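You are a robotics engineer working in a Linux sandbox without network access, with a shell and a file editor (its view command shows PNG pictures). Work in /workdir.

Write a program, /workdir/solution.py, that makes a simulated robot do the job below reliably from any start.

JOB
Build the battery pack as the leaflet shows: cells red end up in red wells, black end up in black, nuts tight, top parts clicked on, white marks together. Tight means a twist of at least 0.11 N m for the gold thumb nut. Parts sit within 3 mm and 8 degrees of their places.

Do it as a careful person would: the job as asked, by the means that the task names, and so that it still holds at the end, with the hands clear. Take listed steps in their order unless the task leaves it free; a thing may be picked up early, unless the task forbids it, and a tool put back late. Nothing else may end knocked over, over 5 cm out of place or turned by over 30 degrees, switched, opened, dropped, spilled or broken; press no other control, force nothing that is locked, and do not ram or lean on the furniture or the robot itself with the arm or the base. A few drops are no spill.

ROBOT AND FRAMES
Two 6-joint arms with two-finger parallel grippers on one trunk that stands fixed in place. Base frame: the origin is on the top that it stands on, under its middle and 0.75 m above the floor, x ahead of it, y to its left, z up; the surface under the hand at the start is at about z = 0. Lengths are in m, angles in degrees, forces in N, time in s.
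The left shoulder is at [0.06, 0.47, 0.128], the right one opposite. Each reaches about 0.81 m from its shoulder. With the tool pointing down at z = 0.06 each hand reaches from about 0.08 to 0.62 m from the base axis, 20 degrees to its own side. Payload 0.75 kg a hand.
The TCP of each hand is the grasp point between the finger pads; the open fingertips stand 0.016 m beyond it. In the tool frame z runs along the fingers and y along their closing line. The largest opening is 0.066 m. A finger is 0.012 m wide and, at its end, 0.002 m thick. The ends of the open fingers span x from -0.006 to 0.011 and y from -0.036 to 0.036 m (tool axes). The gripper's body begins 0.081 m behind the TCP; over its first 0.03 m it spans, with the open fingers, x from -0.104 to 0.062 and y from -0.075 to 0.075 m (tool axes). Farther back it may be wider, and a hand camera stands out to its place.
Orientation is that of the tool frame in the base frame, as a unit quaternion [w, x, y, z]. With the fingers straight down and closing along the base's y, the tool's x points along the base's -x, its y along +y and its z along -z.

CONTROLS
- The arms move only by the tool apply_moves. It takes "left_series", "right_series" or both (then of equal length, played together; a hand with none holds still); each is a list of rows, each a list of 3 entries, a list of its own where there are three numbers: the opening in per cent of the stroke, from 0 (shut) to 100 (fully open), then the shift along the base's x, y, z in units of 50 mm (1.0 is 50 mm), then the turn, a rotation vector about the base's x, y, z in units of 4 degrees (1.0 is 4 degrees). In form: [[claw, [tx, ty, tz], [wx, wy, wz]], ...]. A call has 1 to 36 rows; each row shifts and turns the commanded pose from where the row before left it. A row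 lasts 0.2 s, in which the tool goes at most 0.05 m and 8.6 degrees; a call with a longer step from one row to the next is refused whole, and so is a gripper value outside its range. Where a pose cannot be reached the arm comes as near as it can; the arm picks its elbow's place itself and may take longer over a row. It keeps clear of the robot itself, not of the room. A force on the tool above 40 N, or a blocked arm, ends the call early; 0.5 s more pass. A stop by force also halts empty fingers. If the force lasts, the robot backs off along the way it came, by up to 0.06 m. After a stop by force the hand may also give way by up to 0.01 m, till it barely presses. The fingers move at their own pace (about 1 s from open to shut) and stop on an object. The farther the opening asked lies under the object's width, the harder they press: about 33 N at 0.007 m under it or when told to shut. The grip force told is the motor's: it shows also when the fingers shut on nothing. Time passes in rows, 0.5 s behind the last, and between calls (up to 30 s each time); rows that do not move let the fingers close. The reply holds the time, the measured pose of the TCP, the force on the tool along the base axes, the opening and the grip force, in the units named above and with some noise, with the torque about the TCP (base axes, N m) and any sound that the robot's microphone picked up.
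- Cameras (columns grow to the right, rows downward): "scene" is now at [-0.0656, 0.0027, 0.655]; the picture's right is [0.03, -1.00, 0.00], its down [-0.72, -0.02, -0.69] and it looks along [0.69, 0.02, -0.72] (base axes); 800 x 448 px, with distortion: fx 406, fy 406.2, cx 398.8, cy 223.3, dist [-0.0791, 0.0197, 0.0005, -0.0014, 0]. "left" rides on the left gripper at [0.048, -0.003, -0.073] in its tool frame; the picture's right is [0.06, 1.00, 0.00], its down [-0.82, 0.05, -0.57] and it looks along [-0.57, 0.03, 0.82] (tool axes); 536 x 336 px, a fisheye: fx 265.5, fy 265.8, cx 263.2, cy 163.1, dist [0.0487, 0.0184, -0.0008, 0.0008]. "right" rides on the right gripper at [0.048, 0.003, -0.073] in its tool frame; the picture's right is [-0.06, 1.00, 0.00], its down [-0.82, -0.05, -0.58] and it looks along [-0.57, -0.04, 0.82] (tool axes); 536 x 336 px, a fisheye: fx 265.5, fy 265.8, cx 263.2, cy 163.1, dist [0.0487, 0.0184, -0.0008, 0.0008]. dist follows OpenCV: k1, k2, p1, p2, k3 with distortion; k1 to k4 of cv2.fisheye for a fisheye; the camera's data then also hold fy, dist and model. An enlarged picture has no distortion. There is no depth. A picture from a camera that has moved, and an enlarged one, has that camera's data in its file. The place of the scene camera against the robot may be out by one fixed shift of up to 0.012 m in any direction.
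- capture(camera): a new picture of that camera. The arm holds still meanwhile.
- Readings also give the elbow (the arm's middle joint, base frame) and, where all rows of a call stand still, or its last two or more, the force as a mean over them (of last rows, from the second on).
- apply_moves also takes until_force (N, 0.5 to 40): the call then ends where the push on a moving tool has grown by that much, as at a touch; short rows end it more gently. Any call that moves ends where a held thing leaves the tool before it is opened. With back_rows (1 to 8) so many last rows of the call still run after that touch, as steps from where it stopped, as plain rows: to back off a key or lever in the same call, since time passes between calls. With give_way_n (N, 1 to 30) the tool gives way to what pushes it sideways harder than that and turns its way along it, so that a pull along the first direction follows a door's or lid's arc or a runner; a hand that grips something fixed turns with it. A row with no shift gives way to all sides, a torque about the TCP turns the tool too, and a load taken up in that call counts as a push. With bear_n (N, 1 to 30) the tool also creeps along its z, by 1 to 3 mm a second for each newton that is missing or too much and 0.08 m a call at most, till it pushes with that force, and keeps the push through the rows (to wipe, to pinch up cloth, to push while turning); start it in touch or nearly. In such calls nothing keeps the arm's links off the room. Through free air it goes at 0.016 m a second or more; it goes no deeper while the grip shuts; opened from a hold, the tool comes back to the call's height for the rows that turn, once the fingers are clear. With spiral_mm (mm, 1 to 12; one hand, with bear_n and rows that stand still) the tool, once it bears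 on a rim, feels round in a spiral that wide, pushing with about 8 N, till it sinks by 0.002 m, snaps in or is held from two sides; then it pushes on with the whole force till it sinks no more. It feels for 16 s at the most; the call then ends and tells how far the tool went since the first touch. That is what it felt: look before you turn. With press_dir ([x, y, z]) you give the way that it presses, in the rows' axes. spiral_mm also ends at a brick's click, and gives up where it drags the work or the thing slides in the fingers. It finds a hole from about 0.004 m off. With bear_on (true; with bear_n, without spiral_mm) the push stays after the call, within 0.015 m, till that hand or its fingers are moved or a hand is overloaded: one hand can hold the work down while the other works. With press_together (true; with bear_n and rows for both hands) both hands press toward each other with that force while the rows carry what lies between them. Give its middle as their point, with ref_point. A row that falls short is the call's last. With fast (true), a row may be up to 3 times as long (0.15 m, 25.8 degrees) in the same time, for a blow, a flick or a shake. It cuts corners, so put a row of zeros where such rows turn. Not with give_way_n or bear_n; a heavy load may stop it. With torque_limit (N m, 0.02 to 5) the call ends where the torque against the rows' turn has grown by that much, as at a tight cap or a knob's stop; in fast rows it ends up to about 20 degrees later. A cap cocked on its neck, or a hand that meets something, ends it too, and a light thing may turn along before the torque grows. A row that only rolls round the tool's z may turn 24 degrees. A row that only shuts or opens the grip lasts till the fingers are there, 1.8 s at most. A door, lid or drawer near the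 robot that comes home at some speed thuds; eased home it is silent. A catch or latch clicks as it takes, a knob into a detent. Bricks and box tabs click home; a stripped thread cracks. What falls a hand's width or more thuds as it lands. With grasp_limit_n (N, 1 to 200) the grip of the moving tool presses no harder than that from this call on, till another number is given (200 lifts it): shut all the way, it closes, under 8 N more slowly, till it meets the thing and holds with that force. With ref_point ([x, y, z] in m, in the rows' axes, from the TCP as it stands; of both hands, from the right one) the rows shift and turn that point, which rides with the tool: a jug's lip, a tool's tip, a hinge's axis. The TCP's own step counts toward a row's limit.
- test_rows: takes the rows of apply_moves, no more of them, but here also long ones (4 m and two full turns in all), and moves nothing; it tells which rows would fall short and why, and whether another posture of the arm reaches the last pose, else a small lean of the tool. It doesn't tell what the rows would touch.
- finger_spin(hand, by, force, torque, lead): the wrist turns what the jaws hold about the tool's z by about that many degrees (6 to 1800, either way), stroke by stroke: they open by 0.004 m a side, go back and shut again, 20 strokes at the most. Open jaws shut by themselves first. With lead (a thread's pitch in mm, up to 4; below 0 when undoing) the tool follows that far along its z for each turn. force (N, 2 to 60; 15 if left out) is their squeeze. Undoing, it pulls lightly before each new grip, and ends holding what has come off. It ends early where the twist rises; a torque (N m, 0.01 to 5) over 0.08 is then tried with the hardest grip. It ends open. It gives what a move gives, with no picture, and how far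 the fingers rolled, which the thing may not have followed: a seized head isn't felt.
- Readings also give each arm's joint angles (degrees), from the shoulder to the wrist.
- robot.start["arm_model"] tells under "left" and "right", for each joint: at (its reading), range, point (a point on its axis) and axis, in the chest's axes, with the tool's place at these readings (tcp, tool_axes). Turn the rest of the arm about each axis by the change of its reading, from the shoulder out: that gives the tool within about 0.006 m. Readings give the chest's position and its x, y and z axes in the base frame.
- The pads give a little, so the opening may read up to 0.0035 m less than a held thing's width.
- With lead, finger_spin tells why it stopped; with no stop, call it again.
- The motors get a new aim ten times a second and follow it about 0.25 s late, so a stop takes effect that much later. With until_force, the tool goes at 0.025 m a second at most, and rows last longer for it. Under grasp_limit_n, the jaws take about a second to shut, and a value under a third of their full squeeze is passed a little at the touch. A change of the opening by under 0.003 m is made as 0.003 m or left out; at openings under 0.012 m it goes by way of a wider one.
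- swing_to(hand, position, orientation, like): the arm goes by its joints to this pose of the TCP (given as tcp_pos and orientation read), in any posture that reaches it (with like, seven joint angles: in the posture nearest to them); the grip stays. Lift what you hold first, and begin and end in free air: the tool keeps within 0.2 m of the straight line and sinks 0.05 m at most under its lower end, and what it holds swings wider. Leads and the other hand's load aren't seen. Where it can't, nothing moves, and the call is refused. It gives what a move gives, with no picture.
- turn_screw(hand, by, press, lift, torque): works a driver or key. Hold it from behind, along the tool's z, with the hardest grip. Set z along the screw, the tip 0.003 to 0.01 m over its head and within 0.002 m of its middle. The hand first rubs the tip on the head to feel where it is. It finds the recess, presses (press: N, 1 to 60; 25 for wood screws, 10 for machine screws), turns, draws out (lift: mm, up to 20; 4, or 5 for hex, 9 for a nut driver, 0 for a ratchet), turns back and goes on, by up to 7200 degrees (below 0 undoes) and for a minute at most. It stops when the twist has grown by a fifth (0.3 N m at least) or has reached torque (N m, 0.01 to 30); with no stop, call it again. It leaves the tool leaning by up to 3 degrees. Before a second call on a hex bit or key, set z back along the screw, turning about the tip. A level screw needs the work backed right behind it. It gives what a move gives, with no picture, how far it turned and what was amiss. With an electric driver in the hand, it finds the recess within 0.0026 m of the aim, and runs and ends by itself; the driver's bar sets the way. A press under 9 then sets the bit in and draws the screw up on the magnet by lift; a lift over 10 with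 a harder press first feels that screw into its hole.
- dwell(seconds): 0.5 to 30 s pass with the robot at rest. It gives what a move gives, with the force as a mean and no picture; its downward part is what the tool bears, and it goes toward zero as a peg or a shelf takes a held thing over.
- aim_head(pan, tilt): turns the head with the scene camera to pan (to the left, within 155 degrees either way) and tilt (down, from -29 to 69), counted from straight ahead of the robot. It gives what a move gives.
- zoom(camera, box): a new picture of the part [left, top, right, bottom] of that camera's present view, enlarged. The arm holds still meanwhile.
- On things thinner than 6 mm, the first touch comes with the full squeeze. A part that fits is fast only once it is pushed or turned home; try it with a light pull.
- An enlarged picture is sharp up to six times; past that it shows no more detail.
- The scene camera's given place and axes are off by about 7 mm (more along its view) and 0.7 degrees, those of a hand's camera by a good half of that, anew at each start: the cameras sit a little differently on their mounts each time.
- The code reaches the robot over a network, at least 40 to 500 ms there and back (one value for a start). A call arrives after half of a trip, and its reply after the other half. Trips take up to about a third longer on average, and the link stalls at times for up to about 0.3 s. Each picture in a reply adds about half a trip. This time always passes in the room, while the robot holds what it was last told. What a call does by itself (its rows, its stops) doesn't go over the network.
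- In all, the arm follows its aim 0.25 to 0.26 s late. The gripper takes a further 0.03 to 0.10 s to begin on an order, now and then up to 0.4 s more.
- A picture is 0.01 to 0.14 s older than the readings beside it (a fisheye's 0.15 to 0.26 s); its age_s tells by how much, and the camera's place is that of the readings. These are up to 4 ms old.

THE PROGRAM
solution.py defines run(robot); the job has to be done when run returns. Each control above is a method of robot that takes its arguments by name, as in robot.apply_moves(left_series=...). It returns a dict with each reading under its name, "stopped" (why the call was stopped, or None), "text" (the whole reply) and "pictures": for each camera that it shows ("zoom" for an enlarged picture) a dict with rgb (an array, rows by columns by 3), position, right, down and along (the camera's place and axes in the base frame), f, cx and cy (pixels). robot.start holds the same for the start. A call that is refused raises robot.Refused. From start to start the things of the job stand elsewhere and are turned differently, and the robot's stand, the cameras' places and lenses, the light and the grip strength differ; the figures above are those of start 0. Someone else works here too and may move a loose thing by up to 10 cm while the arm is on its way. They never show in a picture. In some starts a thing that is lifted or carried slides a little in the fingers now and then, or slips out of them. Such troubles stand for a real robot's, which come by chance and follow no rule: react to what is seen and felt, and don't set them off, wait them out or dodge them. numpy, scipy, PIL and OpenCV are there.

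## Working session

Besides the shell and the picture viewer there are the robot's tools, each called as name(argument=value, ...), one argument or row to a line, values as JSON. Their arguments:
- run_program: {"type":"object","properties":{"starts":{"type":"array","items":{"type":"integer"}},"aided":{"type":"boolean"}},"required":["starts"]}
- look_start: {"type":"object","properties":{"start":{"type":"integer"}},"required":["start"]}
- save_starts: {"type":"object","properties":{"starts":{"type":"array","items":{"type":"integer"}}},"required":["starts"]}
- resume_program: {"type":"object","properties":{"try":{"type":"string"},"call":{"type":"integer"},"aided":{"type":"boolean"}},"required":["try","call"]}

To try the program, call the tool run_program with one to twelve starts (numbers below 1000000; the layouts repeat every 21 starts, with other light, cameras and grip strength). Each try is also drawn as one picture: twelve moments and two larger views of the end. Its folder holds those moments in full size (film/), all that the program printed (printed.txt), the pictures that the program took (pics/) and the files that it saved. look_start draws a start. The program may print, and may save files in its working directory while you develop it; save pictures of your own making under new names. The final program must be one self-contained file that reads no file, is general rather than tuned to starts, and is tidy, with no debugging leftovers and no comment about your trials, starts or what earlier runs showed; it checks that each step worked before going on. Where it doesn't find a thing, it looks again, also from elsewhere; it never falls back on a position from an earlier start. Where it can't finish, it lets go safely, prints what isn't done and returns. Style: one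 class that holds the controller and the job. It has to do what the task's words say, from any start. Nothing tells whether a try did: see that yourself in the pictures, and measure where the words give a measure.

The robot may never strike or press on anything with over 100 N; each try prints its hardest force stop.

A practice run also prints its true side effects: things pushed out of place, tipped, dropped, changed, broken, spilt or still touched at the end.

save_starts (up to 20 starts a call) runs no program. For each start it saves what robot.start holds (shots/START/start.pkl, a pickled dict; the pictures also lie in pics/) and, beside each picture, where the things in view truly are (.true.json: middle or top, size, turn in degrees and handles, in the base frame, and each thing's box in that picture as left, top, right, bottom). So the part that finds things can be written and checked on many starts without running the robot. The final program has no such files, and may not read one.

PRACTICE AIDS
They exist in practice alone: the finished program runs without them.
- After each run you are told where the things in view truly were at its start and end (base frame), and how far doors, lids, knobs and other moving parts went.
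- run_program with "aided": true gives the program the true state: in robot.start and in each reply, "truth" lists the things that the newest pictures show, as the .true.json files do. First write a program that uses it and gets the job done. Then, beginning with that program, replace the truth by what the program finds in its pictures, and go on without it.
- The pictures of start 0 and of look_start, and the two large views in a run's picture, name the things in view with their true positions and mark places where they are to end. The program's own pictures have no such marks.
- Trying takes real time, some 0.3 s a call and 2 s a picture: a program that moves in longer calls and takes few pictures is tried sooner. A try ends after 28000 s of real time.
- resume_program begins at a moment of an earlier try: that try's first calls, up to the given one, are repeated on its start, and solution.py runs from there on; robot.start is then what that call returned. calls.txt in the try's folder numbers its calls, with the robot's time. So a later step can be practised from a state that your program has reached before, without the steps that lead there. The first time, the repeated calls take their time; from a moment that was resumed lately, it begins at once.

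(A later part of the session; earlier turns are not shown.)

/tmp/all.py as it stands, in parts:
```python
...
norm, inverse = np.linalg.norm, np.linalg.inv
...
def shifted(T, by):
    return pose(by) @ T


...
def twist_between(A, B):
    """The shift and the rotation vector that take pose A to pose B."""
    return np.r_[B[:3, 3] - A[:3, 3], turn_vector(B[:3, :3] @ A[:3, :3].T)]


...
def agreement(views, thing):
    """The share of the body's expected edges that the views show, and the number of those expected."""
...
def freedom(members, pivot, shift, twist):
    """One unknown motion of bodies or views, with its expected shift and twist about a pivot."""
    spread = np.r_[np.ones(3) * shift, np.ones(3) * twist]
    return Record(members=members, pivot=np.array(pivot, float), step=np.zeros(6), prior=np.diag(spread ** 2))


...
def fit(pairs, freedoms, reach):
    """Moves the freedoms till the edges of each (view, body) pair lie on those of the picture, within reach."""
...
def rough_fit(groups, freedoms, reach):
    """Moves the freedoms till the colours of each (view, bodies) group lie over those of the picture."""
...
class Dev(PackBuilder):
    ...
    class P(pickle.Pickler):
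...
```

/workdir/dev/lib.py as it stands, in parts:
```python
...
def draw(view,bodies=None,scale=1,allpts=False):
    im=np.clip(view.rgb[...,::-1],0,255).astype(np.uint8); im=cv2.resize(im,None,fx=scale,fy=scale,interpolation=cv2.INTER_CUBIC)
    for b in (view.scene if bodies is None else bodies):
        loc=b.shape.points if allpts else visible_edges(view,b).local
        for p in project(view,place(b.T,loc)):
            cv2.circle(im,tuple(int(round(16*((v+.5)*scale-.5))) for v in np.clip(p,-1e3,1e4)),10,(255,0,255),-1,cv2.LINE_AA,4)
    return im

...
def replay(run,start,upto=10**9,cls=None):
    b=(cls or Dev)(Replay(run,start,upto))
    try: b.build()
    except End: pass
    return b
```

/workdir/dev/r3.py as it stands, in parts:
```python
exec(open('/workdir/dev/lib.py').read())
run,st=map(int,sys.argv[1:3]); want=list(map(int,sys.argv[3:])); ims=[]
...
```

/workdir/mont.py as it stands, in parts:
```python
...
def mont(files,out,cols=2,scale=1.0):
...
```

View /workdir/v/a.png

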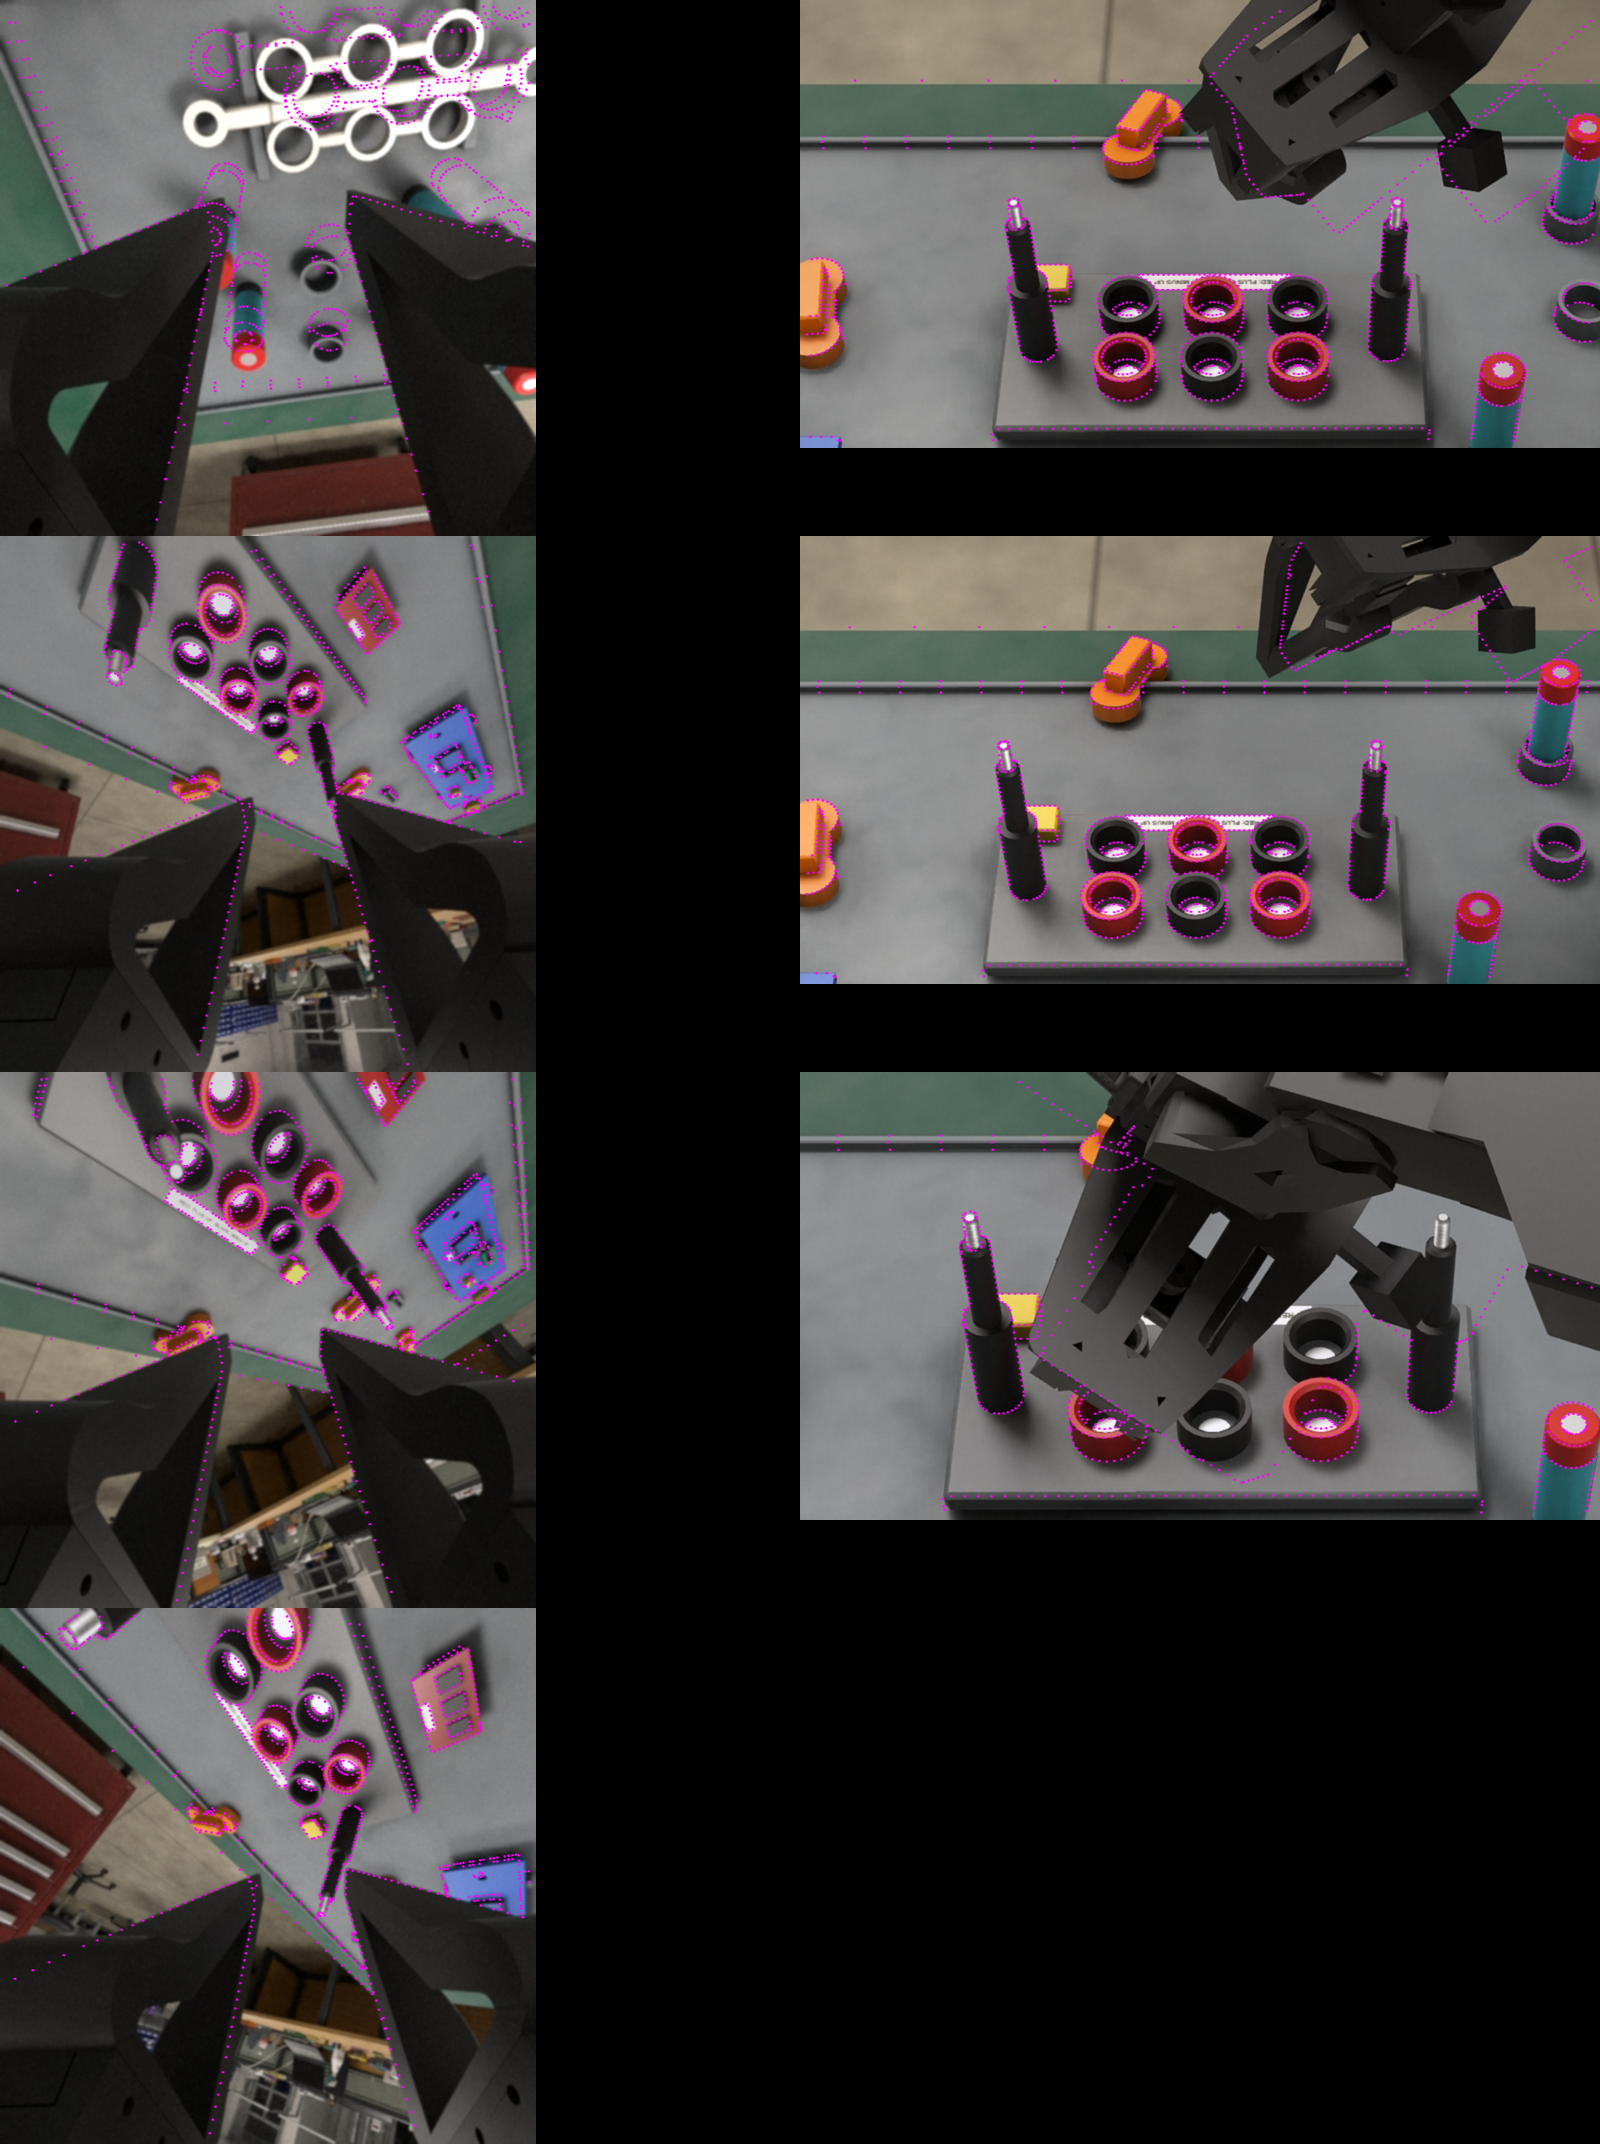

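```bash
cd /workdir; cat > dev/q1.py <<'E'
exec(open('/workdir/dev/lib.py').read())
import builtins; P=builtins.print
ims=[]
class D(Dev):
    def hand_view(s,arm,p):
        v=super().hand_view(arm,p)
        if s.n==43:
            start=v.T
            for along in range(-15,16,5):
                v.T=shifted(start,along*start[:3,2]); f=freedom([v],v.T[:3,3],4,.3)
                rough_fit([(v,arm.bodies[:4])],[f],12); a=twist_between(arm.given_mount,inverse(arm.T)@v.T)
                fit([(v,t) for t in arm.bodies[:2]],[f],3)
                P(along,a[:3],twist_between(arm.given_mount,inverse(arm.T)@v.T),[np.round(agreement([v],t),2).tolist() for t in arm.bodies[:2]])
                if along in(-10,0): ims.append(draw(v,arm.bodies[:4],1.5))
            raise End
        return v
b=replay(14,0,44,cls=D); mont(ims,'v/a.png',2)
E
python3 dev/q1.py | tail -8
```

```text
-15 [  2.71  -0.99 -15.46] [-1.01 -2.73 -4.87  0.11 -0.03  0.06] [[0.72, 48.0], [0.55, 49.0]]
-10 [ -0.01  -2.31 -10.89] [-1.   -2.7  -4.87  0.13 -0.03  0.07] [[0.72, 48.0], [0.55, 49.0]]
-5 [-1.52 -2.31 -6.09] [-1.01 -2.7  -4.84  0.13 -0.04  0.07] [[0.72, 48.0], [0.55, 49.0]]
0 [-2.18 -2.3  -0.74] [-1.04 -2.74 -4.78  0.1  -0.03  0.06] [[0.71, 47.0], [0.56, 48.0]]
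5 [-3.92 -1.3   3.72] [-5.8  -1.33 10.05  0.06  0.01  0.07] [[0.67, 43.0], [0.75, 46.0]]
10 [-5.83 -1.38  8.41] [-5.8  -1.35 10.08  0.05  0.01  0.06] [[0.67, 43.0], [0.77, 45.0]]
15 [-8.62 -0.55 12.26] [-5.81 -1.36 10.1   0.05  0.01  0.05] [[0.67, 43.0], [0.77, 45.0]]
(804, 1608, 3)
```

View /workdir/v/a.png

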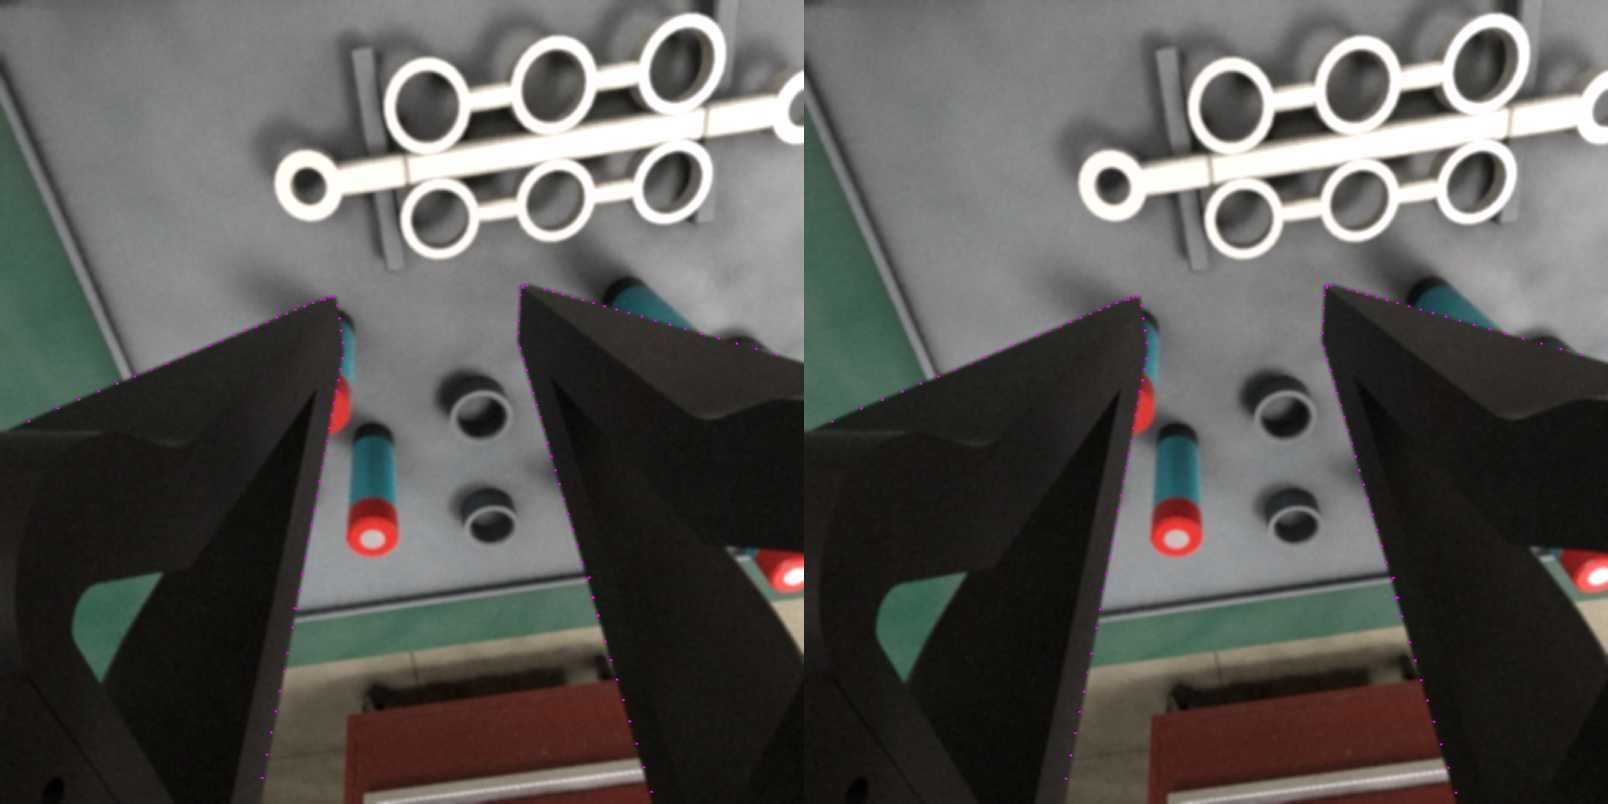

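```bash
cd /workdir && ls && ls src dev && wc -l src/*.py && cat mk.sh && cat dev/wrap.py
```

```text
dev
mk.sh
mont.py
pics
runs
shots
solution.py
src
start0
tr.py
v
dev:
P.json
P_new.json
a1.py
a2.py
a3.py
a4.py
a5.py
a6.py
ae.py
ba0.py
ba1.py
ba2.py
base0.py
e1.py
e2.py
e3.py
e4.py
e5.py
e6.py
e7.py
e8.py
ed.py
fg.py
fg2.py
kin0.py
lib.py
m1.py
m2.py
m3.py
models.py
ov.py
p1.py
q1.py
r1.py
r2.py
r3.py
t1.py
t2.py
t3.py
t4.py
t5.py
wrap.py
x1.py

src:
10_geometry.py
20_arm.py
25_parts.py
30_vision.py
35_search.py
40_class.py
45_handling.py
50_job.py
  297 src/10_geometry.py
  145 src/20_arm.py
  122 src/25_parts.py
  254 src/30_vision.py
   91 src/35_search.py
  343 src/40_class.py
  248 src/45_handling.py
   93 src/50_job.py
 1593 total
#!/bin/bash
# mk.sh [extra dev files...]
cd /workdir; python3 - "$@" <<'P'
import sys,glob
t=''
for f in sorted(glob.glob('src/*.py')):
    s=open(f).read()
    t+=('\n\n' if t and s.startswith('# ---') else '')+s
for f in sys.argv[1:]: t+=open(f).read()
compile(t,'solution.py','exec'); open('solution.py','w').write(t); print(t.count('\n'),'lines')
P


import pickle, time, traceback
np.set_printoptions(precision=2, suppress=True, linewidth=200)
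_out = []
def print(*a): _out.append(' '.join(str(x) for x in a).replace('np.float64', '').replace('np.int64', ''))
def r2(x): return np.round(np.asarray(x, float), 2)
class Dev(PackBuilder):
    def __init__(s, robot):
        s.log = []; s.ready = []; s.n = 0; s.start = {k: v for k, v in robot.start.items()}
        super().__init__(robot)
    def call(s, control, **kw):
        pre = {a.name: dict(aim=a.aim.copy(), way=a.way.copy(), command=a.command.copy(), read=a.read.copy()) for a in s.arms}
        r = super().call(control, **kw); s.n += 1
        d = {k: v for k, v in r.items() if k != 'pictures'}
        d['pictures'] = {c: {k: v for k, v in p.items() if k != 'rgb'} for c, p in r.get('pictures', {}).items()}
        d.update(control=control, args=kw, pre=pre, who=[f.name for f in traceback.extract_stack()[-8:-1]], post={a.name: dict(read=a.read.copy(), T=a.T.copy()) for a in s.arms})
        s.log.append(d)
        if r.get('stopped'): print(s.n, 'STOPPED', r['stopped'])
        snd = [l for l in r.get('text', '').split('\n') if any(w in l for w in ('sound', 'heard', 'click', 'thud', 'crack', 'microphone'))]
        if snd: print(s.n, 'SOUND', snd)
        return r
    def learn(s, arm, free, view):
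        m = arm.mount; super().learn(arm, free, view); s.last = free
        if not s.parts or arm.name not in s.ready: print(s.n, '  cal', r2(free.step), r2(twist_between(m, arm.mount)))
    def look(s, arm, points, subjects, reach=3):
        before = [p.T.copy() for p, _, _ in subjects]; g = arm.grip.copy() if arm.held else None
        v = super().look(arm, points, subjects, reach)
        print(s.n, '  look', arm.name[0], r2(s.last.step), *[(p.kind.name, round(p.score, 2), r2(twist_between(b if p is not arm.held else g, p.T if p is not arm.held else arm.grip)).tolist()) for (p, _, _), b in zip(subjects, before)])
        return v
    def calibrate(s, arm):
        super().calibrate(arm); s.ready.append(arm.name); print(s.n, 'calib', arm.name, arm.errors[:9], 'mount', twist_between(arm.given_mount, arm.mount))
    def note(s, what, *a):
        if what == 'plan':
            print(s.n, 'plan', round(a[0].cost, 1), [(t.arm.name, round(angle(-(t.T @ t.hold.T)[:3, 2], Z)), round(t.hold.width), joint_angles(t.arm.base, t.T @ t.hold.T).round().astype(int).tolist()) for t in a[0].stops]); return
        if what == 'miss': print(s.n, '  miss', r2(s.miss(*a)), 'holder', r2(twist_between(s.tray.T, s.holder.T)[[0, 1, 5]])); return
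        if what == 'bear': print(s.n, '    bear', r2(twist_between(true_pose(a[0], a[0].aim), a[0].T)), s.log[-1][a[0].name + '_wrist_force']); return
        arm, seat = a[:2]; part = a[2] if len(a) > 2 else arm.held
        h = (part.shape.high - part.shape.low)[2] / 2
        foot = part.shape.middle - h * Z * np.sign(seat[2, 2])
        last = [e for e in s.log if arm.name + '_wrist_force' in e][-1]
        print(s.n, '   ', what, place(part.T, foot) - place(seat, foot), twist_between(seat, part.T)[3:], 'F', last[arm.name + '_wrist_force'], 'open', round(arm.opening, 1))
    def fill(s, target):
        k = [i for i, p in enumerate(PLACES) if p is target][0]
        open(f'snap_{k}.txt', 'w').write(f'{s.n} ' + snapshot(s)); print(s.n, '=====', k, target.name, 'cpu', round(time.process_time()))
        super().fill(target)
    def build(s):
        if SNAP: restore(s, SNAP)
        else: s.prepare()
        for target in PLACES[:UPTO]:
            if not s.filled(target): s.fill(target)
    def save(s):
        pickle.dump(s.log, open('log.pkl', 'wb')); pickle.dump(s.start, open('start.pkl', 'wb'))
def run(robot):
    b = Dev(robot)
    try: b.build()
    except Exception: print(traceback.format_exc()[-1500:])
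    finally: b.save(); print('calls', b.n, 'cpu', round(time.process_time())); open('dev.txt', 'w').write('\n'.join(_out) + '\n')

import io, base64, zlib
def _named():
    out = {}
    for k, v in globals().items():
        if isinstance(v, Record) and k.isupper():
            out[k] = v
            if hasattr(v, 'shape') and k != 'BASE': out[k + '.shape'] = v.shape
    for k, v in enumerate(FINGERTIPS + FINGER_ROOTS + [l for _, l in LINKS]): out['arm%d' % k] = v
    for k, v in enumerate(PLACES): out['place%d' % k] = v
    return out
def snapshot(s):
    ids = {id(v): k for k, v in _named().items()}; f = io.BytesIO()
    class P(pickle.Pickler):
        def persistent_id(_, o): return ids.get(id(o)) if isinstance(o, Record) else None
    d = {k: v for k, v in vars(s).items() if k not in ('robot', 'log', 'start', 'last')}
    d['lenses'] = {c: {**p, 'rgb': np.zeros(p['rgb'].shape[:2] + (0,))} for c, p in s.lenses.items()}
    P(f).dump(d); return base64.b64encode(zlib.compress(f.getvalue())).decode()
def restore(s, text):
    names = _named()
    class U(pickle.Unpickler):
        def persistent_load(_, k): return names[k]
    vars(s).update(U(io.BytesIO(zlib.decompress(base64.b64decode(text)))).load())
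SNAP, UPTO = None, 99
```

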